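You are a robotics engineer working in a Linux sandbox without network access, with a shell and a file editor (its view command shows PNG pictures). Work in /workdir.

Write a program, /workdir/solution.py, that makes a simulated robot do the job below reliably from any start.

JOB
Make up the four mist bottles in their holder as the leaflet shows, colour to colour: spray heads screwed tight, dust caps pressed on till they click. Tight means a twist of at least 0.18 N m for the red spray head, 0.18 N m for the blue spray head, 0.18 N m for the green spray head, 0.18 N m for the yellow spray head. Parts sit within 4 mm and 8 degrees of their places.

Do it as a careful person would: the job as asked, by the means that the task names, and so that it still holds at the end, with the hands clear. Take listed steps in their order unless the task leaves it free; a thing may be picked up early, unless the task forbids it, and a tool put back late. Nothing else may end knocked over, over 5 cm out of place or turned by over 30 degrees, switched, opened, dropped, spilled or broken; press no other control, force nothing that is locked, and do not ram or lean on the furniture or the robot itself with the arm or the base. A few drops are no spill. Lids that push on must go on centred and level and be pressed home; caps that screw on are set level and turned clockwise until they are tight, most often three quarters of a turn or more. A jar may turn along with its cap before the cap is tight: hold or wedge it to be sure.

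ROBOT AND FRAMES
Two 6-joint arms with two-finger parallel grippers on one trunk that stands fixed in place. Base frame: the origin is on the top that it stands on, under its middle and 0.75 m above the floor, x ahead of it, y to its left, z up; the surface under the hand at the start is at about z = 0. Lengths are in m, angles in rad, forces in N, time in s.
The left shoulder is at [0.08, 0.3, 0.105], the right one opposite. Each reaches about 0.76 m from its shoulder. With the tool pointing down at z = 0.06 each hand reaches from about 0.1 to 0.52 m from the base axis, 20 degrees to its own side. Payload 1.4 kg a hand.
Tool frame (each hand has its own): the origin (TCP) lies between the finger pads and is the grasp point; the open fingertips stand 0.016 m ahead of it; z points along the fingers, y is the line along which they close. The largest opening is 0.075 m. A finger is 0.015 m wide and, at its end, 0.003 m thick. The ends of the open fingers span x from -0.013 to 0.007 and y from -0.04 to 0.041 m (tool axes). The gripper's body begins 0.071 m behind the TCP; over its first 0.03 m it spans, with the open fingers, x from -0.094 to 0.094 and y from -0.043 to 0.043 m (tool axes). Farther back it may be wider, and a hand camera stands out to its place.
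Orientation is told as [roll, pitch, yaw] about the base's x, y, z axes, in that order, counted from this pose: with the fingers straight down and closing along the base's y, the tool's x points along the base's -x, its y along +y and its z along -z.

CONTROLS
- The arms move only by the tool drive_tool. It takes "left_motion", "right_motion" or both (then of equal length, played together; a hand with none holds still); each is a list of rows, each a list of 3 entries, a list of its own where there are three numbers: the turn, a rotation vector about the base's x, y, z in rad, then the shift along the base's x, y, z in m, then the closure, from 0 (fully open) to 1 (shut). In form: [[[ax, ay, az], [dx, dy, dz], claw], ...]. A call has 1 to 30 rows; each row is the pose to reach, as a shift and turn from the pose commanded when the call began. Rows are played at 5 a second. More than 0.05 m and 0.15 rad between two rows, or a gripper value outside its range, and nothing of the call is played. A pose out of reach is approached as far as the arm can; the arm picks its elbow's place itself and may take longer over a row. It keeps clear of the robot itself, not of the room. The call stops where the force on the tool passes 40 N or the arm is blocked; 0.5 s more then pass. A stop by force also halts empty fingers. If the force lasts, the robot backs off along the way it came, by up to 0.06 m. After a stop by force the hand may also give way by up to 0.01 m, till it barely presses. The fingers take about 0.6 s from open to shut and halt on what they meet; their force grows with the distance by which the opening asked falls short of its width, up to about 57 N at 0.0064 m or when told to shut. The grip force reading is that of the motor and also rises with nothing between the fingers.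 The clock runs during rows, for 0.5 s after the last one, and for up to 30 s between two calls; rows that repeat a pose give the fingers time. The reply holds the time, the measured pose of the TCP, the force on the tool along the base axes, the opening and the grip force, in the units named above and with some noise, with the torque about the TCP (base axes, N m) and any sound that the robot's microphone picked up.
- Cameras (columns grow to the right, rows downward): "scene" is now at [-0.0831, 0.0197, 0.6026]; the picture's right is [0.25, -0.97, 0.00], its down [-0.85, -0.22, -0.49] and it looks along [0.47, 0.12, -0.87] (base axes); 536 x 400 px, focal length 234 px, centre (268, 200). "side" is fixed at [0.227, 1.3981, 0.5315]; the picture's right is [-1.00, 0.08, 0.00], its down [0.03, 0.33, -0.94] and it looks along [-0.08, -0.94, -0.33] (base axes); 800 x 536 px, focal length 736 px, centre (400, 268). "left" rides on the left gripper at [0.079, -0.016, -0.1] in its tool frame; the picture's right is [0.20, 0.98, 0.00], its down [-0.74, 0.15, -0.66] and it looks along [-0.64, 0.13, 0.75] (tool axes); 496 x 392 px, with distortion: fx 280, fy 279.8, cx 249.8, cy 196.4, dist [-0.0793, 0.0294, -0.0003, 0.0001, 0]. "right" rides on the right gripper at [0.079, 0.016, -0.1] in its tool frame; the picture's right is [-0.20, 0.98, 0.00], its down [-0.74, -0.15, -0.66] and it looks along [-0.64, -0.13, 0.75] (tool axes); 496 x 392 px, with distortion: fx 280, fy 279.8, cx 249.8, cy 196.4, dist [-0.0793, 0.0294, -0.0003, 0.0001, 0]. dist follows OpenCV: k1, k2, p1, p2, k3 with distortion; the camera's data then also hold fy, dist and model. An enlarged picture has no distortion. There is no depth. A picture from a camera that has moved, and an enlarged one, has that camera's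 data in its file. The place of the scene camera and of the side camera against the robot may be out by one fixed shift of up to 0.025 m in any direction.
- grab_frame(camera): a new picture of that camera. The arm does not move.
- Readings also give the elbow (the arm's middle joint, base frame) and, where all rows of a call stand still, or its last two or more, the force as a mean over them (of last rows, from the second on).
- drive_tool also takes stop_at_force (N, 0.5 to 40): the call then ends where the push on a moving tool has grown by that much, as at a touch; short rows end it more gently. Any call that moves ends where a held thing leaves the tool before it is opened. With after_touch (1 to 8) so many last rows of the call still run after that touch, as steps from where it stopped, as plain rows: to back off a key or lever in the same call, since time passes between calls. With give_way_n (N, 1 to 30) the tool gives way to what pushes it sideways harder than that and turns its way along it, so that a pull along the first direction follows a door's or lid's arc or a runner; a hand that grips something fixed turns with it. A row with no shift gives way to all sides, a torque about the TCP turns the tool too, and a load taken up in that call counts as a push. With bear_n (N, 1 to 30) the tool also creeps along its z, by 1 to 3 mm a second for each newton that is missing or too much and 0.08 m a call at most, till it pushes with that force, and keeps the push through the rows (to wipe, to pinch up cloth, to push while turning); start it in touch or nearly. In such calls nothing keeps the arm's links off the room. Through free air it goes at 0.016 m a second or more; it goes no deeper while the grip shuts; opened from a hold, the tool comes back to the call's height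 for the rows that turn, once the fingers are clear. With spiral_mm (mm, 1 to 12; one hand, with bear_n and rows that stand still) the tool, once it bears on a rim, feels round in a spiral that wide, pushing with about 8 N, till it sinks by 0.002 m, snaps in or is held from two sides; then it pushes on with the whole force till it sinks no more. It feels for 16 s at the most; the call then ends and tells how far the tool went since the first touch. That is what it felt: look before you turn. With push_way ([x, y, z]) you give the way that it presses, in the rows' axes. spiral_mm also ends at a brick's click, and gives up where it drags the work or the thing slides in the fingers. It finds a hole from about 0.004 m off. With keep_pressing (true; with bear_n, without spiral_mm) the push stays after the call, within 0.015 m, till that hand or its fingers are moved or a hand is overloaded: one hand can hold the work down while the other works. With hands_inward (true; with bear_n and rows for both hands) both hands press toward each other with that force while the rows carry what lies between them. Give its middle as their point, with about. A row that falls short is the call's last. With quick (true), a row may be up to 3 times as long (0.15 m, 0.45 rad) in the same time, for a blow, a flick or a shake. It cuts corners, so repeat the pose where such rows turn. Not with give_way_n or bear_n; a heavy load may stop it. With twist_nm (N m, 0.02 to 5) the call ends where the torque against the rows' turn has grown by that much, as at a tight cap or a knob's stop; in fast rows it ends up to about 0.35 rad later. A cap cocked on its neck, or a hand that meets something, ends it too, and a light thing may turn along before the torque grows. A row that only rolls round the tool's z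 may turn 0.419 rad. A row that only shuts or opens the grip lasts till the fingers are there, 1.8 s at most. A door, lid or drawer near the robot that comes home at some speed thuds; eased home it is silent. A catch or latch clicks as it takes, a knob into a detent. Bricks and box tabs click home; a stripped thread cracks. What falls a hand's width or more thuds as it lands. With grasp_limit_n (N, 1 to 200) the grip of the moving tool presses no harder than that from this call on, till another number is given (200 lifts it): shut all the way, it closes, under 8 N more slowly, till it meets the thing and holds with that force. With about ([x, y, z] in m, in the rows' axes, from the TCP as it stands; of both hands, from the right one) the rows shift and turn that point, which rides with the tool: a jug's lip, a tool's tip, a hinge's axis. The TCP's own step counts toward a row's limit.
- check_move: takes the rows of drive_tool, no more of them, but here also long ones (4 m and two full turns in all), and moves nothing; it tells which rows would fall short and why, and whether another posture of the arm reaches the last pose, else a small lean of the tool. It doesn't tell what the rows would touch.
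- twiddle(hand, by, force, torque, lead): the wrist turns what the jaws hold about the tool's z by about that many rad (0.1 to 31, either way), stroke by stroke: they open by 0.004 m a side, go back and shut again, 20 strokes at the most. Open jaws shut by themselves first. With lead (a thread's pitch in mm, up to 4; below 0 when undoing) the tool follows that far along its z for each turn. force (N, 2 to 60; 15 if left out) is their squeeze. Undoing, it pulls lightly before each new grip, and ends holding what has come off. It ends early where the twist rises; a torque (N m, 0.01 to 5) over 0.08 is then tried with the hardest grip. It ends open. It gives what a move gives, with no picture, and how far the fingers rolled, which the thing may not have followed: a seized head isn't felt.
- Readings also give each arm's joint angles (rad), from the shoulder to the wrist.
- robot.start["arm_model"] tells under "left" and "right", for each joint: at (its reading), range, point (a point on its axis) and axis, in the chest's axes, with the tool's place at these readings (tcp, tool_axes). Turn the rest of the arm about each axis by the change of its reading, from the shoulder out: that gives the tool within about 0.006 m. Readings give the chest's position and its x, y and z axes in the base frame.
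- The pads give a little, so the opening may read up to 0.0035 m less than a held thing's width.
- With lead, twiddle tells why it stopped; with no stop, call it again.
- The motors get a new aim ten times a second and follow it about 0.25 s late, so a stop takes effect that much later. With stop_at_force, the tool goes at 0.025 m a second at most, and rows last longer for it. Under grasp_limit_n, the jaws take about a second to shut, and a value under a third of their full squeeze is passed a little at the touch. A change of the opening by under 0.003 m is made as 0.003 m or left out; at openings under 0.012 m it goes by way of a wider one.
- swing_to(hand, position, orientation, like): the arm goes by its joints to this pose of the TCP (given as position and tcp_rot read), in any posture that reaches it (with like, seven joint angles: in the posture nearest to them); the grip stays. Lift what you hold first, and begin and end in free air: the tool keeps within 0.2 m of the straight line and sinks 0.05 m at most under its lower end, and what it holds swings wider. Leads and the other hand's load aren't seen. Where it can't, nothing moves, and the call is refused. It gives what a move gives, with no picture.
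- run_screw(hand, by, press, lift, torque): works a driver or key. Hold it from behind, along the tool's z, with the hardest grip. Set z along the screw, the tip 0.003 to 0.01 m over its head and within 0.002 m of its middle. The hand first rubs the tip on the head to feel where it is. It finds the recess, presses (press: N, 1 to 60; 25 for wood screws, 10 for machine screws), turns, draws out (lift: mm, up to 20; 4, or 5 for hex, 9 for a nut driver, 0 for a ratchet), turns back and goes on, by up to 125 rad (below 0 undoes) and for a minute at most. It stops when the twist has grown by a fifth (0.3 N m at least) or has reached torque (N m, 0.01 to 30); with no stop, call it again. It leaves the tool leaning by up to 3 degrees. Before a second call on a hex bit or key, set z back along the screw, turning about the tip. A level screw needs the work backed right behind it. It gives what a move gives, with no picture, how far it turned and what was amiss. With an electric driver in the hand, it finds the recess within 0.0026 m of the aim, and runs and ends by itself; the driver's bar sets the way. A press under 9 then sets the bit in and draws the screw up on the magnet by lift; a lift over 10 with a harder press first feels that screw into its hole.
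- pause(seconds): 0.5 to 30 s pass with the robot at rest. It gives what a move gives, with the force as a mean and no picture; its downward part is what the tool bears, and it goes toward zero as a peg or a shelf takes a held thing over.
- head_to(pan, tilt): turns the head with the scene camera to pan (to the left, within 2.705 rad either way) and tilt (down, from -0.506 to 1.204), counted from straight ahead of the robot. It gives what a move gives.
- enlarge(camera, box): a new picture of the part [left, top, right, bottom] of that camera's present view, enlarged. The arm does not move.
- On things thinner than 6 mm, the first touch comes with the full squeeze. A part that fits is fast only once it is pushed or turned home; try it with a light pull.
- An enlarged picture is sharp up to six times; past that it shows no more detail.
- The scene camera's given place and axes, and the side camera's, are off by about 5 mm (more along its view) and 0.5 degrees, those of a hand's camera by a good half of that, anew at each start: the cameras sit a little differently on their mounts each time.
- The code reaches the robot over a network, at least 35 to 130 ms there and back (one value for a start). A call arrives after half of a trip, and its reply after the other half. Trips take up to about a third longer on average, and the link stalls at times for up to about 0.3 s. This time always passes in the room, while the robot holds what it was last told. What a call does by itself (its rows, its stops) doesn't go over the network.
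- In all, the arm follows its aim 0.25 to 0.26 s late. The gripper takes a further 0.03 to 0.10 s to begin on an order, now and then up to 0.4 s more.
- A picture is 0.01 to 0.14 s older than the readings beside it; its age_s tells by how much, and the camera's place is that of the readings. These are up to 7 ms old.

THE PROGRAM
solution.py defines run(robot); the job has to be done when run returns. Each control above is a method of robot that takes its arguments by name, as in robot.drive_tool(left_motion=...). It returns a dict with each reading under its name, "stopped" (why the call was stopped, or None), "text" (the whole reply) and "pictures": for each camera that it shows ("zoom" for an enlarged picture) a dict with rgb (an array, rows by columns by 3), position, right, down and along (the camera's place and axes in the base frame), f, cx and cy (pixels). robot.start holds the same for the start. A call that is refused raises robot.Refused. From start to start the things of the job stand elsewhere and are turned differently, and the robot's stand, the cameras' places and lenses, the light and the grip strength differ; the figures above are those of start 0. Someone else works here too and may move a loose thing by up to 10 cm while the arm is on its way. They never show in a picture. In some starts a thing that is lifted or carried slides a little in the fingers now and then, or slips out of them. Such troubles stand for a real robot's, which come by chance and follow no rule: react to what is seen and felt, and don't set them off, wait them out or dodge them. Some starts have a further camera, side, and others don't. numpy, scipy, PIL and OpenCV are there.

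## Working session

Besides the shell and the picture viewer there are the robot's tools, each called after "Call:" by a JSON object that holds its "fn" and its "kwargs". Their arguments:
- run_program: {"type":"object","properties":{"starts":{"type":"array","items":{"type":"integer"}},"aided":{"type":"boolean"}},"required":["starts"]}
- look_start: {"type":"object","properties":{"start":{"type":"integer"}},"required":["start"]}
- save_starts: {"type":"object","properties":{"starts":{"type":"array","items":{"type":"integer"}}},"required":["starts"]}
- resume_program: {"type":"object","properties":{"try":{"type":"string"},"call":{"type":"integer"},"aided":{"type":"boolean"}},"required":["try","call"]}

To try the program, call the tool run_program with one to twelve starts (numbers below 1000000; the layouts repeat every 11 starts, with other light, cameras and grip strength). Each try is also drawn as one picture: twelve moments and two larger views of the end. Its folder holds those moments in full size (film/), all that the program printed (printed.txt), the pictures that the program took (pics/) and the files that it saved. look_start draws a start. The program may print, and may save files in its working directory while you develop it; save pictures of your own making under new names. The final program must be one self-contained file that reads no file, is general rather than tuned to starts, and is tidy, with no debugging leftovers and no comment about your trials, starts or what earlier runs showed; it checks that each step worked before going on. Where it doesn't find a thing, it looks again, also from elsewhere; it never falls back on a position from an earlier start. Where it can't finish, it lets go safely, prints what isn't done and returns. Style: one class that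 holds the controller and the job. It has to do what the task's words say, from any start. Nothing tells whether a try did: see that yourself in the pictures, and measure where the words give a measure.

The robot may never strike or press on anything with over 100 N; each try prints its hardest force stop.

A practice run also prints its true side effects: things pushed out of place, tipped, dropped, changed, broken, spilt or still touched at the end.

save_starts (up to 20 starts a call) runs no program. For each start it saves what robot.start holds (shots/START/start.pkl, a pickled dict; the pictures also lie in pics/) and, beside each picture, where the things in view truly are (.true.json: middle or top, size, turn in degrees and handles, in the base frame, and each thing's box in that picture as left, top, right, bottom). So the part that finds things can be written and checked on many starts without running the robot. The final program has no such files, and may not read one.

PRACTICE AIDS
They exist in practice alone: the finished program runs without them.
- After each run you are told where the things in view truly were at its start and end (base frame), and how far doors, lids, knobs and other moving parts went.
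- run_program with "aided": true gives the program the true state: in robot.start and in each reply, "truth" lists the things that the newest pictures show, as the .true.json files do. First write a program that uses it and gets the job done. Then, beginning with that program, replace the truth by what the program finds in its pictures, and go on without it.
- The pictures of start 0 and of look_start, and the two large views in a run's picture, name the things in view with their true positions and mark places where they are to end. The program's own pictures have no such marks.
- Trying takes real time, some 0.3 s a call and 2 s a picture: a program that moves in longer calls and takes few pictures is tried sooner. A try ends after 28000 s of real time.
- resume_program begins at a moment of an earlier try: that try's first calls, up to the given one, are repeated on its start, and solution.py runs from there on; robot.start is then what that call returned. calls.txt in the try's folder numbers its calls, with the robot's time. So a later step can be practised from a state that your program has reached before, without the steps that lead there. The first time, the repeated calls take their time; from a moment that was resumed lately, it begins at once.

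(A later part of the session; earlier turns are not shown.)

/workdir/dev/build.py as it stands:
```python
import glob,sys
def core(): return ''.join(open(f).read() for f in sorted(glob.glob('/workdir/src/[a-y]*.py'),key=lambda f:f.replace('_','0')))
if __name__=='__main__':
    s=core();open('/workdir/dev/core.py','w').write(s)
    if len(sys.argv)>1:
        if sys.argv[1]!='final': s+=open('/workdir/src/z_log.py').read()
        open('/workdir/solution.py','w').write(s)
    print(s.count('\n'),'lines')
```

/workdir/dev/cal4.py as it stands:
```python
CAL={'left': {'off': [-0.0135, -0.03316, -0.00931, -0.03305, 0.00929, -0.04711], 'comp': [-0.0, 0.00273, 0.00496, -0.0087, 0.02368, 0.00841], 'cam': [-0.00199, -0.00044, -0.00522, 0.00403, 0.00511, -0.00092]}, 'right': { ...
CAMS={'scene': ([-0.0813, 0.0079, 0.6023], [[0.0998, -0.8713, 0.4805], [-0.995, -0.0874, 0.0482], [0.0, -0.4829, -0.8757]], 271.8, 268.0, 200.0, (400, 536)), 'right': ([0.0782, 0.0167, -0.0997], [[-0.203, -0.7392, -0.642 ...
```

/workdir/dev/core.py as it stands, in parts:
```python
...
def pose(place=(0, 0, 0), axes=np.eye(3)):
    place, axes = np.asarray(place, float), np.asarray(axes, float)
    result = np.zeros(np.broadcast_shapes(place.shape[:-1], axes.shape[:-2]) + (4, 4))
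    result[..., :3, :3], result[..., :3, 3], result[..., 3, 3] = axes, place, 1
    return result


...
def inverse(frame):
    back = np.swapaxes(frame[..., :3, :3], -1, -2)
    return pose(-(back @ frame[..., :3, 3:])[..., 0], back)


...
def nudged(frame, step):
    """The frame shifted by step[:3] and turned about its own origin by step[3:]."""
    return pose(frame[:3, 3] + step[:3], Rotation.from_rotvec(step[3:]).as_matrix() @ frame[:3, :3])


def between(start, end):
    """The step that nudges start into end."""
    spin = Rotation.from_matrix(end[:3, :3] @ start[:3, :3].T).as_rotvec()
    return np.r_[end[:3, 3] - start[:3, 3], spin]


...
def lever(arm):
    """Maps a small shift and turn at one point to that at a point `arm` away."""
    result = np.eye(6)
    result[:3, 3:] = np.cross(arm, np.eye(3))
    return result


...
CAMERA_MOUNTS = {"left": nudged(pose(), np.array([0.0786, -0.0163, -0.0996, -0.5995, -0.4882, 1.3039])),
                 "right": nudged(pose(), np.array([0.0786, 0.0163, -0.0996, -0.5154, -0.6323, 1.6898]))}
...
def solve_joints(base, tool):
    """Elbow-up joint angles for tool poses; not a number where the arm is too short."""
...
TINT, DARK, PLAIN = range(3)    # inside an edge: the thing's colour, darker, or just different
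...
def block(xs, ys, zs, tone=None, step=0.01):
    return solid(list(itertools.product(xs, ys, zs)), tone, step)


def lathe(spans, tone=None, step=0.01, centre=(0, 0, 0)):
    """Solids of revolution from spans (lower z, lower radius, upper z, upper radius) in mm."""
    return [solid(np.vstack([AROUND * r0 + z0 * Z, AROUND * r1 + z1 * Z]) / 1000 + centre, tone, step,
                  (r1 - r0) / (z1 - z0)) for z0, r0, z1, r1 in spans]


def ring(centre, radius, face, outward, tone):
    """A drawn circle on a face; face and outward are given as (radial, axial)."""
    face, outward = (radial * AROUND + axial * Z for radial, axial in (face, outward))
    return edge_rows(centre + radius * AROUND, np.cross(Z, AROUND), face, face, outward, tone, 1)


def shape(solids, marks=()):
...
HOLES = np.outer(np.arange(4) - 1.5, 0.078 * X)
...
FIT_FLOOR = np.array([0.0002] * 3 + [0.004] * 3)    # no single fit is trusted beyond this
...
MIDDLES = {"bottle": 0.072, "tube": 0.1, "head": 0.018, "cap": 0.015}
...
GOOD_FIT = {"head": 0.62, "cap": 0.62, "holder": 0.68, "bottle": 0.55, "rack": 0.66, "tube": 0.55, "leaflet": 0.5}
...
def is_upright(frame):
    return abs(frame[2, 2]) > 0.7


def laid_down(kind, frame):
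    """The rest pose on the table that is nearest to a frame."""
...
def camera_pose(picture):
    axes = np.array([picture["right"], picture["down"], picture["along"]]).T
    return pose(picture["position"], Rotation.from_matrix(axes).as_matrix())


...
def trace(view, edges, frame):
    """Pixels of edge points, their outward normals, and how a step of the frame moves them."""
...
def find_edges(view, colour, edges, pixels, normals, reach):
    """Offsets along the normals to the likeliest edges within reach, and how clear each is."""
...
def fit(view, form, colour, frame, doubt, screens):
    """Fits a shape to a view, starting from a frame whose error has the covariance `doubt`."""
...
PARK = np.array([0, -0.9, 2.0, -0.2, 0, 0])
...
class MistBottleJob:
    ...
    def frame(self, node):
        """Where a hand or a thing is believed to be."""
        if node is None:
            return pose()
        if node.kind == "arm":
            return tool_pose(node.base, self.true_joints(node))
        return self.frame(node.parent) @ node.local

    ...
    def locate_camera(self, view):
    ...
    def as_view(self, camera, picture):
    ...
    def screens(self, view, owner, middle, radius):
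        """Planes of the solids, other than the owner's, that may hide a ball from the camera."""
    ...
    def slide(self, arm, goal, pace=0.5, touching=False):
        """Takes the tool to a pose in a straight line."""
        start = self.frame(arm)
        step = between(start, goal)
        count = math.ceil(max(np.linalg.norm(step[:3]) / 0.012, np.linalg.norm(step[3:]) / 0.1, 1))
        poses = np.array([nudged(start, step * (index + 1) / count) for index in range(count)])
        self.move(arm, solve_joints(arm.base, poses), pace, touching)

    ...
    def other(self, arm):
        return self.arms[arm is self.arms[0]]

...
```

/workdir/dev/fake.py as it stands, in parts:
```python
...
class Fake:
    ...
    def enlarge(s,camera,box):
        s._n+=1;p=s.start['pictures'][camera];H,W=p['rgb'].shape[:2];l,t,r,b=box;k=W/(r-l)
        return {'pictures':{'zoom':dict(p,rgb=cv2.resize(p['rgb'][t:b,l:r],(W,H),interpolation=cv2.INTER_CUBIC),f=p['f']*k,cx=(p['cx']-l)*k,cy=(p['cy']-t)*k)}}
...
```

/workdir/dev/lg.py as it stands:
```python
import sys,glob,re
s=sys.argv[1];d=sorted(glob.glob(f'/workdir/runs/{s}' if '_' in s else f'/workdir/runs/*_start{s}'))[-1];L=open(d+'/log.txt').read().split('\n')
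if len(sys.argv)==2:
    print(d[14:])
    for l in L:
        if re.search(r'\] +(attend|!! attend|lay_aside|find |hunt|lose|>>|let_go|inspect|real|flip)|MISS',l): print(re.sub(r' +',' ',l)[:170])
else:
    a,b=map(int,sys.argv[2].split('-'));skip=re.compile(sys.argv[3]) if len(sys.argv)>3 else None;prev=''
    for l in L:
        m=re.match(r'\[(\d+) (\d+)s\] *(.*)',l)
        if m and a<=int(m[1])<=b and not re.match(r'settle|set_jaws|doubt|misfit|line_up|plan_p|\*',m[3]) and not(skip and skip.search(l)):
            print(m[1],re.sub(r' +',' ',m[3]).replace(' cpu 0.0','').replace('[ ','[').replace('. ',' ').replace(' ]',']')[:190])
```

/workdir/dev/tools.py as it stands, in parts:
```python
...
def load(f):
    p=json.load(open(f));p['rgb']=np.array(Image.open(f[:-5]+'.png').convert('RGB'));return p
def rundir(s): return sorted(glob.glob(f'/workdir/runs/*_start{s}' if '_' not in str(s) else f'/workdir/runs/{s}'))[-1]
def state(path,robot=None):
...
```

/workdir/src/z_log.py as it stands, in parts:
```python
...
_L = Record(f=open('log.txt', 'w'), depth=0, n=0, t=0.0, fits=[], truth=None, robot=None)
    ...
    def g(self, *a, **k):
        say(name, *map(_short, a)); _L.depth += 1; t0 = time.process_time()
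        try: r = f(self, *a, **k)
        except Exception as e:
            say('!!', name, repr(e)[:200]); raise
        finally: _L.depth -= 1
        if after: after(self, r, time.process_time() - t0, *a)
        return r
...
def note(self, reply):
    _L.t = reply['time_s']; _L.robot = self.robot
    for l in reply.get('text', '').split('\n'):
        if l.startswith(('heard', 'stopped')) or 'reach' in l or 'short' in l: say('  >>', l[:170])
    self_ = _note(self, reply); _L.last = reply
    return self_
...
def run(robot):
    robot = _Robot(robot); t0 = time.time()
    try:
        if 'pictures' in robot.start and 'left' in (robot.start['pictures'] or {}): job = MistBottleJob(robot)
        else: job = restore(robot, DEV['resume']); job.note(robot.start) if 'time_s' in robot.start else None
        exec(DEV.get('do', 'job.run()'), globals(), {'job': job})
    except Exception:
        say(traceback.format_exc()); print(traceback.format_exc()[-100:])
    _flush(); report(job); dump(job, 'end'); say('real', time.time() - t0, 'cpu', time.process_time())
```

View /tmp/a.png

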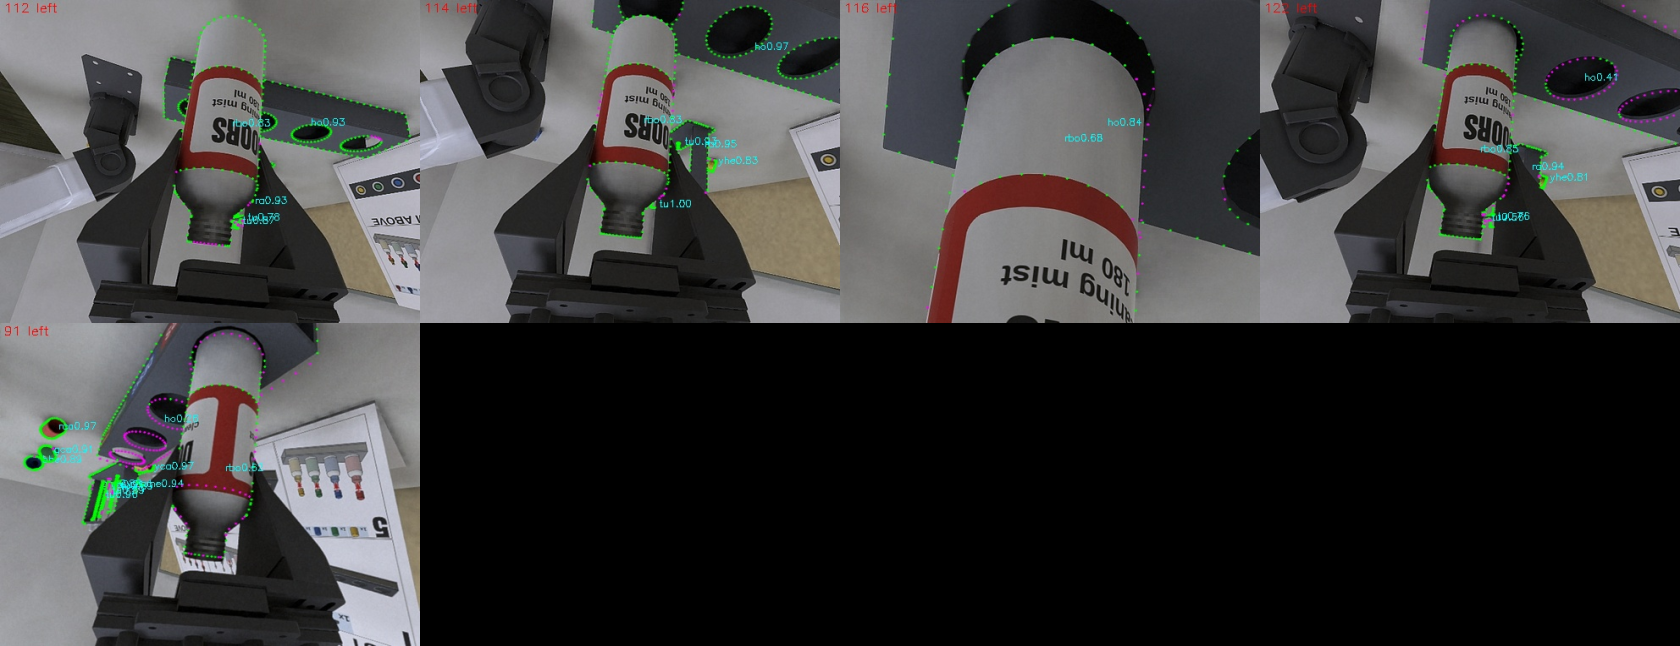

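```bash
cd /workdir/runs/027_start67; ls pics | sed -n 1,8p; ls pics | grep -c true; grep -n "^12[0-3]\|^13[5-9]" calls.txt | cut -c1-400; cd ../../dev; python lg.py 67 124-140 | cut -c1-150; python lg.py 67 170-187 | cut -c1-200 | grep -v route
```

```text
000_left.json
000_left.png
000_right.json
000_right.png
000_scene.json
000_scene.png
000_side.json
000_side.png
0
120:120 173.5 s drive_tool
121:121 173.6 s enlarge
122:122 174.9 s pause
123:123 176.5 s drive_tool
135:135 186.4 s enlarge
136:136 188.8 s drive_tool
137:137 188.9 s enlarge
138:138 190.2 s pause
139:139 192.0 s drive_tool
124 attend red mist bottle
124 deliver red mist bottle
124 -> [0 0 0.] 0.9878
124 put_down left bottle holder [-117 0 5.]
124 route left [-1.37, 0.59, 1.0, 1.02, -0.09, -0.19] 1 legs
126 see#126 left f262 0.3s gca:0.98/0 ho:0.95/15 rbo:0.84/0 ra:0.99/0 tu:0.80/5 | rbo E[-1.6 -0.4 1.8] 2d ho E[0.6 -1.9 -2] 1d 
130 left [-0 -0 -1.2] [-0 0.2 -0.1] F [0.6, 0.2, 0.2]
131 see#131 left f766 0.1s ho:0.86/8 rbo:0.72/3 | rbo E[-2.3 0.7 2.5] 1d ho E[0.7 -1.9 -2] 1d 
131 -> 0.0004992
135 left [-0.3 0.3 -0.5] [0.1 0.2 -0.1] F [0.5, 0.4, -0.9]
136 see#136 left f766 0.1s ho:0.88/6 rbo:0.71/2 | rbo E[-1.6 0.4 2.3] 1d ho E[0.7 -1.9 -2] 1d 
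136 -> 0.0004476
136 left [0.5 0.1 -0.2] [-0.1 0.2 0.1] F [0.5, 0.4, -0.9]
137 -> 0.003995 0.01979 0.03604
138 see#138 left f262 0.3s ~ho:0.78/31 rbo:0.84/6 ra:0.96/3 tu:0.60/1 | rbo E[-2.4 0.1 2.4] 1d 
138 -> 0.003403 0.02229 0.003842
138 !! put_down RuntimeError('the red mist bottle does not go onto its seat')
138 !! deliver RuntimeError('the red mist bottle does not go onto its seat')
138 !! attend RuntimeError('the red mist bottle does not go onto its seat')
138 recover
140 attend red mist bottle
140 deliver red mist bottle
140 -> [0 0 0.] 0.9792
140 plan_relay red mist bottle ? [[1.0], [0.0]] .
140 -> 1.00 [220 560 0.] cpu 0.4
140 lay_aside left [220 560 0.]
140 -> [0 0 0.] 0.9983
140 route left [1.02, -0.26, 2.03, 0.77, -0.02, -0.02] 2 legs cpu 0.3
170 see#170 left f269 0.1s rbo:0.84/1 | rbo E[-3.8 -1.2 0.6] 1d 
170 deliver red mist bottle
170 -> [0 0 0.] 0.978
170 put_down left bottle holder [-117 0 5.]
173 see#173 left f262 0.3s rhe:0.73/0 rca:0.98/2 bca:0.99/2 gca:0.93/0 ho:0.92/22 rbo:0.82/0 tu:0.89/1 | rbo E[-2.2 0.5 2.7] 1d ho E[-0.4 -1.3 -2] 2d 
177 left [-0.2 -0.1 0.3] [-0.1 -0.1 0] F [0.5, -1.9, 0.4]
178 see#178 left f739 0.1s gca:0.77/0 ho:0.88/23 rbo:0.67/3 | rbo E[-3.2 1.8 3] 1d ho E[-0.3 -1.2 -2] 2d 
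178 -> 0.0004614
180 left [-0.2 -0 0.2] [0.2 0.1 -0.2] F [-0.4, -0.8, 0.4]
181 -> 0.001247 0.003387 0.002946
183 left [0.8 -0.7 -2.6] [0.1 -0.1 -0] F [0.5, -0.3, 1.9]
184 see#184 left f262 0.4s bca:0.96/0 gca:0.96/1 ho:0.92/14 rbo:0.86/1 ra:0.96/2 tu:0.76/2 tu:0.89/1 ~tu:0.46/1 tu:0.79/4 | rbo E[-2.5 0.8 2] 2d 
184 -> 0.0002649 0.00292 0.009695
184 release left bottle holder [-117 0 5.] [0.0, 0.0, 0.0, 0.02, 0.02, 0.0]
185 gap 0.0746 0.0
187 see#187 left f420 0.3s rhe:0.91/1 yhe:0.91/1 rca:0.91/0 gca:0.92/1 ho:0.97/2 rbo:0.89/12 ra:0.85/3 tu:0.81/4 tu:0.75/15 tu:0.84/8 tu:0.79/2 | rbo E[-2.5 -0.6 1.6] 0d 
187 -> 0.001893 0.00251 0.01145
187 attend blue mist bottle
187 -> 0.4353 -0.003482 0.009076
187 pick_up blue mist bottle
187 -> left ? [-3.1 3.9 90.6] cpu 0.8
187 gap 0.0746 0.0
```

```bash
cd /workdir/dev; cat > x1.py <<'EOF'
arm=job.arms[0];arm.claw=1.0;job.note(robot.pause(seconds=.5));F0=job.frame(arm)
for k in range(1,13):
    job.slide(arm,pose(-.004*k*Z)@F0,.3);d=between(F0,job.frame(arm))
    r=robot.enlarge(camera='left',box=[150,0,380,180]);T={t['name']:t for t in r['truth']}
    print(k,d[:3]*1e3,np.degrees(d[3:]),_L.last['left_force'],[(T[n]['centre'],T[n]['tilt']) for n in ('red mist bottle','bottle holder') if n in T])
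EOF
sed -i "s/exec(DEV.get('do', 'job.run()'), globals(), {'job': job})/exec(open(DEV['do']).read() if DEV['do'].endswith('.py') else DEV['do'], dict(globals(), job=job, robot=robot))/" ../src/z_log.py
echo '{"do":"/workdir/dev/x1.py","resume":"/workdir/runs/027_start67/ck/t97.pkl"}' > opts.json; python build.py dev; sed -n 116,121p ../runs/027_start67/calls.txt
```

```text
2118 lines
116 168.9 s drive_tool
117 169.8 s drive_tool
118 170.8 s drive_tool
119 171.8 s drive_tool
120 173.5 s drive_tool
121 173.6 s enlarge
```

Call:
{"fn": "resume_program", "kwargs": {"try": "027_start67", "call": 119, "aided": true}}

```text
start 67: the program ran to its end; ended at 186 s after 25 calls; force stops 0; side effects: mist red is still touched; picture: runs/028_start67/film.png
truly, at the start (base frame, m): bottle holder middle [0.282, -0.167, 0.02], turned 10.0 degrees; red mist bottle middle [0.159, -0.062, 0.068], turned -15.0 degrees; dip tube middle [0.369, -0.389, 0.077], turned -87.0 degrees; blue mist bottle middle [0.251, 0.257, 0.068], turned 1.0 degrees; dip tube middle [0.372, -0.437, 0.077], turned -87.0 degrees; green mist bottle middle [0.378, 0.07, 0.068], turned 14.0 degrees; dip tube middle [0.375, -0.485, 0.077], turned -87.0 degrees; yellow mist bottle middle [0.247, 0.167, 0.068], turned 8.0 degrees; dip tube middle [0.378, -0.533, 0.077], turned -87.0 degrees; red spray head middle [0.281, -0.479, 0.013], turned 87.0 degrees; red dust cap middle [0.281, -0.546, 0.012], turned 173.0 degrees; blue spray head middle [0.077, -0.587, 0.013], turned -102.0 degrees; blue dust cap middle [0.272, -0.65, 0.012], turned -162.0 degrees; green spray head middle [0.236, -0.294, 0.013], turned -119.0 degrees; green dust cap middle [0.229, -0.383, 0.012],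 turned -112.0 degrees; yellow spray head middle [0.498, -0.497, 0.013], turned -48.0 degrees
truly, at the end (base frame, m): bottle holder middle [0.281, -0.165, 0.018], turned 9.0 degrees; red mist bottle middle [0.168, -0.188, 0.074], turned -2.0 degrees; dip tube middle [0.369, -0.389, 0.077], turned -87.0 degrees; blue mist bottle middle [0.251, 0.257, 0.068], turned 1.0 degrees; dip tube middle [0.372, -0.437, 0.077], turned -87.0 degrees; green mist bottle middle [0.378, 0.07, 0.068], turned 14.0 degrees; dip tube middle [0.375, -0.485, 0.077], turned -87.0 degrees; yellow mist bottle middle [0.247, 0.167, 0.068], turned 8.0 degrees; dip tube middle [0.378, -0.533, 0.077], turned -87.0 degrees; red spray head middle [0.281, -0.479, 0.013], turned 87.0 degrees; red dust cap middle [0.281, -0.546, 0.012], turned 173.0 degrees; blue spray head middle [0.077, -0.587, 0.013], turned -102.0 degrees; blue dust cap middle [0.272, -0.65, 0.012], turned -162.0 degrees; green spray head middle [0.236, -0.294, 0.013], turned -119.0 degrees; green dust cap middle [0.229, -0.383, 0.012], turned -112.0 degrees; yellow spray head middle [0.498, -0.497, 0.013], turned -48.0 degrees
1 [-0.6  1.1 -4.7] [0.3 0.1 0. ] [0.7, -1.3, -1.0] [([0.169, -0.186, 0.108], 1), ([0.282, -0.167, 0.02], 0)]
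2 [-0.2 -0.2 -4.3] [-0. -0.  0.] [0.5, -0.3, -0.3] [([0.169, -0.188, 0.108], 1), ([0.282, -0.167, 0.02], 0)]
3 [-0.1 -0.  -9.4] [-0.3 -0.1 -0. ] [-0.2, -1.6, 1.0] [([0.169, -0.188, 0.104], 1), ([0.282, -0.167, 0.02], 0)]
4 [  0.3   0.4 -10.5] [-0.8 -0.1  0. ] [1.0, -3.5, 3.3] [([0.169, -0.188, 0.103], 1), ([0.282, -0.167, 0.02], 1)]
5 [  0.6  -0.1 -12.4] [-0.8 -0.1  0. ] [-2.2, 7.4, -1.4] [([0.169, -0.189, 0.102], 1), ([0.282, -0.167, 0.02], 3)]
6 [ -0.3  -1.5 -13.1] [-1.4 -0.2 -0. ] [-0.2, -2.6, 8.3] [([0.169, -0.19, 0.101], 1), ([0.282, -0.168, 0.02], 4)]
7 [ -1.2  -3.7 -21.2] [-1.2 -0.1 -0.5] [-1.3, 3.3, 10.8] [([0.168, -0.19, 0.096], 3), ([0.282, -0.167, 0.018], 2)]
8 [  1.   -8.7 -28.7] [-1.7 -0.4 -0.3] [0.5, -3.1, 8.5] [([0.17, -0.194, 0.089], 9), ([0.282, -0.167, 0.018], 1)]
9 [  2.   -7.7 -44.9] [-0.7 -0.1  0.2] [0.2, -2.3, 6.9] [([0.17, -0.192, 0.074], 10), ([0.282, -0.167, 0.017], 0)]
10 [  1.5  -6.  -44.6] [-1.   0.   0.3] [-0.1, -2.8, 4.1] [([0.169, -0.191, 0.074], 9), ([0.282, -0.166, 0.018], 0)]
11 [  0.6  -3.1 -44.8] [-0.8  0.   0.1] [-0.4, 0.9, 1.6] [([0.169, -0.19, 0.074], 8), ([0.281, -0.166, 0.019], 0)]
12 [ -0.3  -2.8 -44.8] [-0.7 -0.1  0.1] [-0.5, -2.0, 4.5] [([0.168, -0.188, 0.074], 8), ([0.281, -0.165, 0.018], 0)]
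```

```bash
cd /workdir/dev; export PYTHONPATH=$PYTHONPATH:/workdir/dev:/workdir; python - <<'EOF'
import json,glob
seen={}
for f in sorted(glob.glob('/workdir/shots/*/pics/*.true.json')):
    for t in json.load(open(f))['things']:
        k=' '.join(t['name'].split()[-2:]);seen.setdefault(k,set()).add(tuple(t.get('size',())))
print(seen);print(t)
EOF
cat shapecal.py | head -40; ls ../runs/027_start67/pics | sed -n 9,14p
```

```text
{'bottle holder': {(0.312, 0.072, 0.039)}, 'mist bottle': {(0.047, 0.046, 0.135)}, 'dip tube': {(0.021, 0.021, 0.132)}, 'spray head': {(0.03, 0.03, 0.044)}, 'dust cap': {(0.024, 0.023, 0.03)}}
{'name': 'yellow spray head', 'centre': [0.212, 0.198, 0.013], 'size': [0.03, 0.03, 0.044], 'yaw': -80.0, 'tilt': 106, 'foot_top_z': [-0.007, 0.033], 'box': [328, 306, 359, 336]}
from tools import *
from lay import layout
from scipy.spatial import cKDTree
from cal4 import CAL
import sys
NONE=np.zeros((0,34,4))
def bottle(p):
    r,c,z1,z2,r2,z3,r3,rn,l0,l1,rm,rl,zn=p
    return shape(lathe([(0,r-c,c,r),(c,r,z1,r),(z1,r,z2,r2),(z2,r2,z3,r3),(zn,rn,135,rn)],PLAIN,0.005),
        [ring(l1/1000*Z,rl/1000,(1,0),(0,1),TINT),ring(l0/1000*Z,rl/1000,(1,0),(0,-1),TINT),ring(0.135*Z,rm/1000,(0,1),(1,0),DARK)])
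def head(p):
    r,z1,c,r2,z2,r3,r4,H=p
    return shape(lathe([(0,r,z1-c,r),(z1-c,r,z1,r-c),(z1,r2,z2,r2),(z2,r3,H,r4)],TINT,0.0025))
def cap(p):
    r,r1,c,H=p
    return shape(lathe([(0,r,H-c,r1),(H-c,r1,H,r1-c)],TINT,0.0025))
def tube(p):
    r,z1,r1,z2,r2,r3,z3,z4,rf,rs,H=p
    return shape(lathe([(0,r,z1,r)],PLAIN,0.005)+lathe([(z1,r1,z2,r2),(z2,r2,z3,r3),(z3,rf,z4,rf),(z4,rs,H,rs)],PLAIN,0.003))
def holder(p):
    a,b,h,r=np.array(p)/1000
    return shape([block((-a,a),(-b,b),(0,h),DARK)],[ring(hole+h*Z,r,(0,1),(1,0),DARK) for hole in HOLES])
def rack(p):
    a,b,h,a2,b2,z1,z2,a3,b3=np.array(p)/1000
    return shape([block((-a,a),(-b,b),(0,h),DARK),block((-a2,a2),(-b2,b2),(z1,z2),DARK)]+[block((a3*e,a2*e),(-b3,b3),(0,z1),DARK) for e in(-1,1)])
FN={'bottle':(bottle,[23,3,104,110.5,21.1,121,10.3,10.9,42,102,8.4,23.2,121],[.2,1,2,2,1,1,1,.5,1,1,.5,.2,1]),
 'head':(head,[15,17.4,1.4,9.3,25.1,7.5,7.4,43.4],[.2,1,.5,.5,1,.5,.5,.2]),'cap':(cap,[11.7,11.5,.7,30],[.1,.2,.5,.2]),
 'tube':(tube,[2,104,3.5,110,6.6,7,116,117.6,10.5,5,131.6],[.3,2,1,2,1,1,1,1,.1,.4,.2]),'holder':(holder,[159.3,36.3,39,24.7],[.3,.3,.3,1]),
 'rack':(rack,[100,30,5,100,16,122,127,94,16],[5,3,2,5,3,2,1,5,3])}
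def gather():
    D=[]
    for run in('006','009','011','015','016','017','019','020'):
        for i,(cam,tag,s,p,T) in enumerate(pickle.load(open(f'/workdir/runs/{run}_start4/views.pkl','rb'))):
            if T is None or tag.startswith(('gap','grip')):continue
            if run=='006':T=[t for t in layout(4)]
            if cam in('left','right') or 1:
                job=MistBottleJob(NS(start=start(4)));job.note(s)
                for a in job.arms: job.errors[a.offsets]=CAL[a.name]['off'];job.errors[a.sag]=CAL[a.name]['comp'];job.errors[a.mount]=CAL[a.name]['cam'][3:]+CAL[a.name]['cam'][:3]
                job.errors[job.scene_slot][:3]=(.011,0,-.012);job.covariance*=0.02 if cam in('left','right') else .1
                for t in T:
005_zoom.json
005_zoom.png
007_zoom.json
007_zoom.png
010_zoom.json
010_zoom.png
```

```bash
cd /workdir/dev; sed -n 41,100p shapecal.py; cat ../runs/027_start67/pics/010_zoom.json | cut -c1-600
```

```text
                    k,c=kindof(t);th=job.add_thing(k,c);job.put(th,None,tframe(t),[.002]*3+[.02]*3)
                th=job.add_thing('rack',None);job.put(th,None,rackframe(layout(4)),[.001]*3+[.01]*3)
                if cam=='side':job.errors[job.scene_slot][:3]=(.0095,.002,-.015)
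                v=job.as_view(cam,undist(p));B=job.bodies()
                for th in sorted(job.things,key=lambda t:['head','cap','rack','holder','bottle','tube'].index(t.kind)):
                    r=job.measure(v,th,B)
                    if r and r.quality>.6 and r.surprise<40: job.believe(r);B=job.bodies()
                v.pose=job.locate_camera(v)[0]
                for th in job.things:
                    F=job.frame(th);mid=F[:3]@np.r_[th.form.middle,1];d=(mid-v.pose[:3,3])@v.pose[:3,2]
                    if d<0.05 or v.f/d<(1500 if th.kind not in('rack','holder') else 900) :continue
                    doubt=job.relative(job.locate(th),job.locate_camera(v))[1]+np.diag(np.square([.002]*3+[.01]*3));S=job.screens(v,B,th,mid,th.form.radius)
                    if len(outline(v,th.form,F,S))>30: D.append(NS(v=v,kind=th.kind,colour=th.colour,F=F,doubt=doubt,S=S,tag=f'{run}/{i}'))
    return D
def calib(kind,D,it=4):
    fn,p0,sg=FN[kind];p0=np.array(p0,float);sg=np.array(sg,float);p=p0.copy();D=[d for d in D if d.kind==kind]
    for n in range(it):
        form=fn(p);key=lambda e:np.c_[e[:,:3],abs(e[:,3:6])*.001,e[:,15:17]]
        dX=[]
        for j in range(len(p)):
            q=p.copy();q[j]+=.003;e=fn(q).edges;idx=cKDTree(key(e)).query(key(form.edges))[1];d=(e[idx,:3]-form.edges[:,:3])/.003;d[np.linalg.norm(d,axis=1)>.003]=0;dX.append(d)
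        dX=np.array(dX);tree=cKDTree(key(form.edges));A=np.diag(1/sg**2);b=(p0-p)/sg**2;out=[]
        for d in D:
            r=fit(d.v,form,d.colour,d.F,d.doubt,d.S)
            if r is None or r.quality<.45:continue
            px,nr,pull=trace(d.v,r.edges,r.frame);off,cl=find_edges(d.v,d.colour,r.edges,px,nr,np.full(len(px),2+r.scale*.0012*.7**n))
            idx=tree.query(key(r.edges))[1];Jp=np.einsum('jnk,nk->nj',dX[:,idx]@r.frame[:3,:3].T,pull[:,:3])
            noise=math.hypot(.45,.00012*r.scale);w=cl/(1+(off/(noise*(2+3*.6**n)))**2)**2/noise**2*min(1,60/len(px))
            J=np.c_[pull,r.edges[:,16]==0,Jp];M=(J.T*w)@J;g=(J.T*w)@off;M[:6,:6]+=np.linalg.inv(d.doubt);M[6,6]+=1/.3**2
            K=np.linalg.solve(M[:7,:7],M[:7,7:]).T;A+=M[7:,7:]-K@M[:7,7:];b+=g[7:]-K@g[:7];out.append((d,r))
        p=p+np.linalg.solve(A,b);print(kind,len(out),len(D),np.mean([r.quality for d,r in out]).round(3),p.round(2))
    print('   sd',np.sqrt(np.diag(np.linalg.inv(A))).round(2))
    return out
if __name__=='__main__':
    D=gather();ims=[]
    for k in sys.argv[1:]:
        out=calib(k,D,5);out.sort(key=lambda x:-x[1].scale*len(x[1].edges)**.5)
        ims+=[draw(d.v,[(d.tag,r)]) for d,r in out[:12//len(sys.argv[1:])]]
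    sheet(ims,4,w=496,h=400)
{"position": [-0.0706, -0.0, 0.6123], "right": [-0.0002, -1.0, 0.0], "down": [-0.8122, 0.0002, -0.5834], "along": [0.5834, -0.0001, -0.8122], "f": 274.8, "cx": 268.0, "cy": 200.0, "age_s": 0.104}
```

```bash
cd /workdir/dev; export PYTHONPATH=$PYTHONPATH:/workdir/dev:/workdir; cat > bundle.py <<'EOF'
import os;os.environ['OPENBLAS_NUM_THREADS']='1'
from tools import *
from scipy.spatial import cKDTree
import re,sys
def bottle(p):
    r,c,z1,z2,r2,z3,r3,rn,l0,l1,rm,rl,zn,H=p
    return shape(lathe([(0,r-c,c,r),(c,r,z1,r),(z1,r,z2,r2),(z2,r2,z3,r3),(z3,r3,zn,r3),(zn,rn,H,rn)],PLAIN,0.005),
        [ring(l1/1000*Z,rl/1000,(1,0),(0,1),TINT),ring(l0/1000*Z,rl/1000,(1,0),(0,-1),TINT),ring(H/1000*Z,rm/1000,(0,1),(1,0),DARK)])
def head(p):
    r,z1,c,r2,z2,r3,r4,H=p
    return shape(lathe([(0,r,z1-c,r),(z1-c,r,z1,r-c),(z1,r2,z2,r2),(z2,r3,H,r4)],TINT,0.0025))
def cap(p):
    r,r1,c,H=p
    return shape(lathe([(0,r,H-c,r1),(H-c,r1,H,r1-c)],TINT,0.0025))
def holder(p):
    a,b,h,r,pitch,z0,zh=np.array(p)/1000
    return shape([block((-a,a),(-b,b),(z0,h),DARK)],[ring(hole*pitch/.078+(h+zh)*Z,r,(0,1),(1,0),DARK) for hole in HOLES])
def rack(p):
    a,b,h,a2,b2,z1,z2,a3,b3=np.array(p)/1000
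    return shape([block((-a,a),(-b,b),(0,h),DARK),block((-a2,a2),(-b2,b2),(z1,z2),DARK)]+[block((a3*e,a2*e),(-b3,b3),(0,z1),DARK) for e in(-1,1)])
FN={'bottle':(bottle,[23,3.3,104,110.7,21.1,121,10.4,11,42,102,8.4,23.2,123,135],[.05,1,2,2,1,1,1,.5,2,2,.5,.3,.5,.1]),
 'head':(head,[15,17.4,1.4,9.3,25.1,7.5,7.4,43.4],[.2,1,.5,.5,1,.5,.5,.5]),'cap':(cap,[11.7,11.5,.7,30],[.2,.2,.5,.3]),
 'holder':(holder,[159.3,36.3,39,24.7,78,0,0],[4,2,3,2,2,.001,.001]),'rack':(rack,[99.5,30,5,99.5,16,122,127,93.6,16],[5,3,2,5,3,3,3,5,3])}
def gather(d,last):
    job=state(d+'/ck/end.pkl' if last is None else d+f'/ck/t{last}.pkl');V=[]
    cams=dict(re.findall(r'see#(\d+) (left|right)',open(d+'/log.txt').read()))
    for n,cam in cams.items():
        if last and int(n)>last: continue
        p=load(f'{d}/pics/{int(n):03d}_zoom.json') if os.path.exists(f'{d}/pics/{int(n):03d}_zoom.json') else load(f'{d}/pics/{int(n)+1:03d}_zoom.json')
        arm=job.arms[cam=='right'];tool=camera_pose(p)@inverse(CAMERA_MOUNTS[cam]);arm.joints=solve_joints(arm.home,tool);job.other(arm).joints=PARK
        v=job.as_view(cam,p);v.pose=job.locate_camera(v)[0]
        v.S={id(t):job.screens(v,t,job.frame(t)[:3]@np.r_[t.form.middle,1],t.form.radius) for t in job.things if t.known and t.kind in FN};V.append(v)
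    return NS(V=V,T=[NS(kind=t.kind,colour=t.colour,F=job.frame(t),id=id(t)) for t in job.things if t.known and t.kind in FN],job=job)
key=lambda e:np.c_[e[:,:3],abs(e[:,3:6])*.001,e[:,15:17]]
def solve(R,it=6):
    P0=np.concatenate([FN[k][1] for k in FN]+[np.zeros(6)]).astype(float);SG=np.concatenate([FN[k][2] for k in FN]+[[.3]*5+[1e-5]]);P=P0.copy();at={};n=0
    for k in FN: at[k]=slice(n,n+len(FN[k][1]));n=at[k].stop
    for rnd in range(it):
        forms={k:FN[k][0](P[at[k]]) for k in FN};dX={};trees={k:cKDTree(key(forms[k].edges)) for k in FN}
        for k in FN:
            L=[]
            for j in range(at[k].start,at[k].stop):
                q=P.copy();q[j]+=.003;e=FN[k][0](q[at[k]]).edges;idx=cKDTree(key(e)).query(key(forms[k].edges))[1];d=(e[idx,:3]-forms[k].edges[:,:3])/.003;d[np.linalg.norm(d,axis=1)>.003]=0;L.append(d)
            dX[k]=np.array(L)
        A=np.diag(1/SG**2);b=(P0-P)/SG**2;back=[];res={k:[] for k in FN}
        for r in R:
            N=6*(len(r.V)+len(r.T));M=np.zeros((N+len(P),)*2);g=np.zeros(len(M))
            for i,v in enumerate(r.V):
                M[6*i:6*i+6,6*i:6*i+6]+=np.diag(1/np.array([.01]*3+[.03]*3)**2)
                for j,t in enumerate(r.T):
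                    form=forms[t.kind];loose=np.array([.003]*3+[.01]*3)*.45**rnd+FIT_FLOOR
                    if (t.F[:3,3]-v.pose[:3,3])@v.pose[:3,2]<.05 or np.linalg.norm(t.F[:3,3]-v.pose[:3,3])>.55: continue
                    f=fit(v,form,t.colour,t.F,np.diag(loose**2),v.S[t.id])
                    if f is None or f.quality<GOOD_FIT[t.kind] or len(f.edges)<25: continue
                    px,nr,pull=trace(v,f.edges,f.frame);off,cl=find_edges(v,t.colour,f.edges,px,nr,np.full(len(px),2+f.scale*.0008))
                    noise=math.hypot(.45,.00012*f.scale);w=cl/(1+(off/(2.5*noise))**2)**2/noise**2*min(1,80/len(px));off=off+pull@f.step
                    J=np.zeros((len(px),len(M)));jj=6*(len(r.V)+j);J[:,jj:jj+6]=pull;J[:,6*i:6*i+6]=-pull@lever(t.F[:3,3]-v.pose[:3,3])
                    idx=trees[t.kind].query(key(f.edges))[1];J[:,N+at[t.kind].start:N+at[t.kind].stop]=np.einsum('jnk,nk->nj',dX[t.kind][:,idx]@t.F[:3,:3].T,pull[:,:3])
                    cls=np.where(f.edges[:,16]>0,3+f.edges[:,15],f.edges[:,15]).astype(int);J[np.arange(len(px)),N+n+cls]=1;off=off-P[n+cls]
                    c=np.flatnonzero(abs(J).sum(0));M[np.ix_(c,c)]+=(J[:,c].T*w)@J[:,c];g[c]+=(J[:,c].T*w)@off;res[t.kind].append(np.sqrt((w*off**2).sum()/w.sum()))
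            for j,t in enumerate(r.T):
                jj=6*(len(r.V)+j);e=between(t.F,laid_down(t.kind,t.F));up=t.kind not in MIDDLES or is_upright(t.F)
                s=np.array([.01,.01,.0001,.001,.001,.1]) if up else np.array([.01,.01,.0004,.05,.05,.1])
                e[3:]=np.cross(t.F[:3,2],Z) if up else 0;e[:2]=0;M[jj:jj+6,jj:jj+6]+=np.diag(1/s**2);g[jj:jj+6]+=e/s**2
            K=np.linalg.solve(M[:N,:N],np.c_[M[:N,N:],g[:N]]);A+=M[N:,N:]-M[N:,:N]@K[:,:-1];b+=g[N:]-M[N:,:N]@K[:,-1];back.append(K)
        d=np.linalg.solve(A,b)*(rnd>0);P+=d
        for r,K in zip(R,back):
            x=(K[:,-1]-K[:,:-1]@d).reshape(-1,6)
            for v,e in zip(r.V,x): v.pose=nudged(v.pose,e)
            for t,e in zip(r.T,x[len(r.V):]): t.F=nudged(t.F,e)
        print(rnd,{k:(len(v),round(float(np.median(v)),2)) for k,v in res.items()},flush=True)
    sd=np.sqrt(np.diag(np.linalg.inv(A)))
    for k in FN: print(k,P[at[k]].round(2),'\n    sd',sd[at[k]].round(2))
    print('bias',P[n:].round(2))
    for k in('head','cap'): print(k,'z,axis z',np.median([(t.F[2,3],t.F[2,2]) for r in R for t in r.T if t.kind==k and not is_upright(t.F)],axis=0)*1e3)
if __name__=='__main__': solve([gather(rundir(s),None) for s in sys.argv[1:]])
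EOF
(timeout 570 python bundle.py 55 56 57 59 60 > /tmp/o1 2>&1 &  timeout 570 python bundle.py 61 62 63 64 65 69 > /tmp/o2 2>&1; wait); tail -n 15 /tmp/o1 /tmp/o2
```

```text
==> /tmp/o1 <==
Traceback (most recent call last):
  File "/workdir/dev/bundle.py", line 76, in <module>
    if __name__=='__main__': solve([gather(rundir(s),None) for s in sys.argv[1:]])
                                    ~~~~~~^^^^^^^^^^^^^^^^
  File "/workdir/dev/bundle.py", line 29, in gather
    p=load(f'{d}/pics/{int(n):03d}_zoom.json') if os.path.exists(f'{d}/pics/{int(n):03d}_zoom.json') else load(f'{d}/pics/{int(n)+1:03d}_zoom.json')
                                                                                                          ~~~~^^^^^^^^^^^^^^^^^^^^^^^^^^^^^^^^^^^^^^
  File "/workdir/dev/tools.py", line 45, in load
    p=json.load(open(f));p['rgb']=np.array(Image.open(f[:-5]+'.png').convert('RGB'));return p
                ~~~~^^^
FileNotFoundError: [Errno 2] No such file or directory: '/workdir/runs/025_start55/pics/034_zoom.json'

==> /tmp/o2 <==
Traceback (most recent call last):
  File "/workdir/dev/bundle.py", line 76, in <module>
    if __name__=='__main__': solve([gather(rundir(s),None) for s in sys.argv[1:]])
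                                    ~~~~~~^^^^^^^^^^^^^^^^
  File "/workdir/dev/bundle.py", line 29, in gather
    p=load(f'{d}/pics/{int(n):03d}_zoom.json') if os.path.exists(f'{d}/pics/{int(n):03d}_zoom.json') else load(f'{d}/pics/{int(n)+1:03d}_zoom.json')
                                                                                                          ~~~~^^^^^^^^^^^^^^^^^^^^^^^^^^^^^^^^^^^^^^
  File "/workdir/dev/tools.py", line 45, in load
    p=json.load(open(f));p['rgb']=np.array(Image.open(f[:-5]+'.png').convert('RGB'));return p
                ~~~~^^^
FileNotFoundError: [Errno 2] No such file or directory: '/workdir/runs/026_start61/pics/033_zoom.json'
```

```bash
cd /workdir/runs; ls 025_start55/pics | grep json | tr '\n' ' '; grep -c enlarge 025_start55/calls.txt; grep enlarge 025_start55/calls.txt | cut -d' ' -f1 | tr '\n' ' '; ls 027_start67/pics | grep -c json; grep -c enlarge 027_start67/calls.txt; du -sh /workdir/runs; df -h /workdir | tail -1
```

```text
000_left.json 000_right.json 000_scene.json 000_side.json 005_zoom.json 007_zoom.json 010_zoom.json 011_zoom.json 012_zoom.json 013_zoom.json 015_zoom.json 016_zoom.json 017_zoom.json 019_zoom.json 020_zoom.json 021_zoom.json 023_zoom.json 024_zoom.json 025_zoom.json 027_zoom.json 028_zoom.json 031_zoom.json 032_zoom.json 035_zoom.json 036_zoom.json 037_zoom.json 040_zoom.json 045_zoom.json 048_zoom.json 051_zoom.json 052_zoom.json 053_zoom.json 058_zoom.json 059_zoom.json 062_zoom.json 066_zoom.json 067_zoom.json 071_zoom.json 34
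4 6 8 9 10 11 13 14 15 16 17 18 19 20 21 22 23 25 26 28 29 30 32 36 38 40 41 42 45 46 48 51 52 55 159
155
1.1G	/workdir/runs
/dev/vda        252G  2.7G   79G   4% /
```

```bash
cd /workdir/dev; export PYTHONPATH=$PYTHONPATH:/workdir/dev:/workdir; cat >> tools.py <<'EOF'
def pic(d,n):
    ids=[int(l.split()[0]) for l in open(d+'/calls.txt') if 'enlarge' in l];fs=sorted(glob.glob(d+'/pics/*_zoom.json'),key=lambda f:int(f.split('/')[-1].split('_')[0]))
    return load(fs[ids.index(int(n))-len(ids)])
EOF
python - <<'EOF'
import re
s=open('bundle.py').read();s=re.sub(r"        p=load\(f'\{d\}/pics.*\n","        p=pic(d,n)\n",s);open('bundle.py','w').write(s)
EOF
(timeout 570 python bundle.py 55 56 57 59 60 > /tmp/o1 2>&1 &  timeout 570 python bundle.py 61 62 63 64 65 69 > /tmp/o2 2>&1; wait); tail -n 15 /tmp/o1 /tmp/o2
```

```text
==> /tmp/o1 <==
Traceback (most recent call last):
  File "/workdir/dev/bundle.py", line 76, in <module>
    if __name__=='__main__': solve([gather(rundir(s),None) for s in sys.argv[1:]])
                                    ~~~~~~^^^^^^^^^^^^^^^^
  File "/workdir/dev/bundle.py", line 29, in gather
    p=pic(d,n)
  File "/workdir/dev/tools.py", line 58, in pic
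    return load(fs[ids.index(int(n))-len(ids)])
                   ~~~~~~~~~^^^^^^^^
ValueError: 33 is not in list

==> /tmp/o2 <==
Traceback (most recent call last):
  File "/workdir/dev/bundle.py", line 76, in <module>
    if __name__=='__main__': solve([gather(rundir(s),None) for s in sys.argv[1:]])
                                    ~~~~~~^^^^^^^^^^^^^^^^
  File "/workdir/dev/bundle.py", line 29, in gather
    p=pic(d,n)
  File "/workdir/dev/tools.py", line 58, in pic
    return load(fs[ids.index(int(n))-len(ids)])
                   ~~~~~~~~~^^^^^^^^
ValueError: 30 is not in list
```

```bash
cd /workdir/dev; export PYTHONPATH=$PYTHONPATH:/workdir/dev:/workdir; sed -i 's/ids.index(int(n))/ids.index(int(n)-1)/' tools.py
(timeout 570 python bundle.py 55 56 57 59 60 > /tmp/o1 2>&1 &  timeout 570 python bundle.py 61 62 63 64 65 69 > /tmp/o2 2>&1; wait); tail -n 15 /tmp/o1 /tmp/o2
```

```text
==> /tmp/o1 <==
4 {'bottle': (59, 0.33), 'head': (76, 0.26), 'cap': (74, 0.27), 'holder': (32, 0.18), 'rack': (11, 0.15)}
5 {'bottle': (59, 0.33), 'head': (76, 0.25), 'cap': (74, 0.26), 'holder': (32, 0.19), 'rack': (11, 0.15)}
bottle [ 23.07   3.66 103.95 110.96  21.17 120.25  11.34  11.01  42.36 101.64   8.5   23.35 123.53 134.91] 
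    sd [0.03 0.1  0.17 0.13 0.06 0.21 0.1  0.05 0.12 0.12 0.04 0.05 0.24 0.09]
head [14.98 17.83  1.43  9.16 25.52  8.1   6.83 43.79] 
    sd [0.03 0.08 0.08 0.04 0.08 0.05 0.04 0.07]
cap [11.57 11.55  0.19 30.04] 
    sd [0.03 0.03 0.04 0.06]
holder [156.22  36.11  38.34  24.57  76.13   0.    -0.  ] 
    sd [0.16 0.06 0.08 0.05 0.08 0.   0.  ]
rack [100.13  29.98   5.32 100.17  15.75 122.04 127.    94.33  15.47] 
    sd [0.15 0.09 0.19 0.14 0.09 0.17 0.17 0.14 0.09]
bias [-0.17 -0.09  0.03  0.07 -0.3   0.  ]
head z,axis z [  18.919 -273.744]
cap z,axis z [ 11.657 -10.158]

==> /tmp/o2 <==
4 {'bottle': (55, 0.31), 'head': (88, 0.27), 'cap': (113, 0.23), 'holder': (38, 0.18), 'rack': (18, 0.15)}
5 {'bottle': (55, 0.31), 'head': (88, 0.27), 'cap': (113, 0.23), 'holder': (38, 0.18), 'rack': (18, 0.15)}
bottle [ 23.06   3.59 104.02 110.78  21.27 121.13  10.19  10.96  41.94 101.22   8.46  23.13 122.52 134.95] 
    sd [0.04 0.12 0.17 0.15 0.07 0.42 0.37 0.05 0.17 0.15 0.03 0.06 0.3  0.09]
head [15.03 17.94  1.64  9.24 25.51  8.13  6.88 43.81] 
    sd [0.03 0.07 0.07 0.04 0.07 0.04 0.04 0.06]
cap [11.6  11.62  1.23 30.65] 
    sd [0.03 0.03 0.05 0.06]
holder [156.37  36.18  38.35  24.57  76.22   0.     0.  ] 
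    sd [0.16 0.06 0.07 0.05 0.08 0.   0.  ]
rack [100.43  30.11   5.38 100.47  15.85 122.1  127.05  94.66  15.51] 
    sd [0.14 0.07 0.18 0.13 0.09 0.17 0.17 0.15 0.09]
bias [-0.2  -0.09  0.04  0.1  -0.27  0.  ]
head z,axis z [  18.905 -276.312]
cap z,axis z [11.487 -5.675]
```

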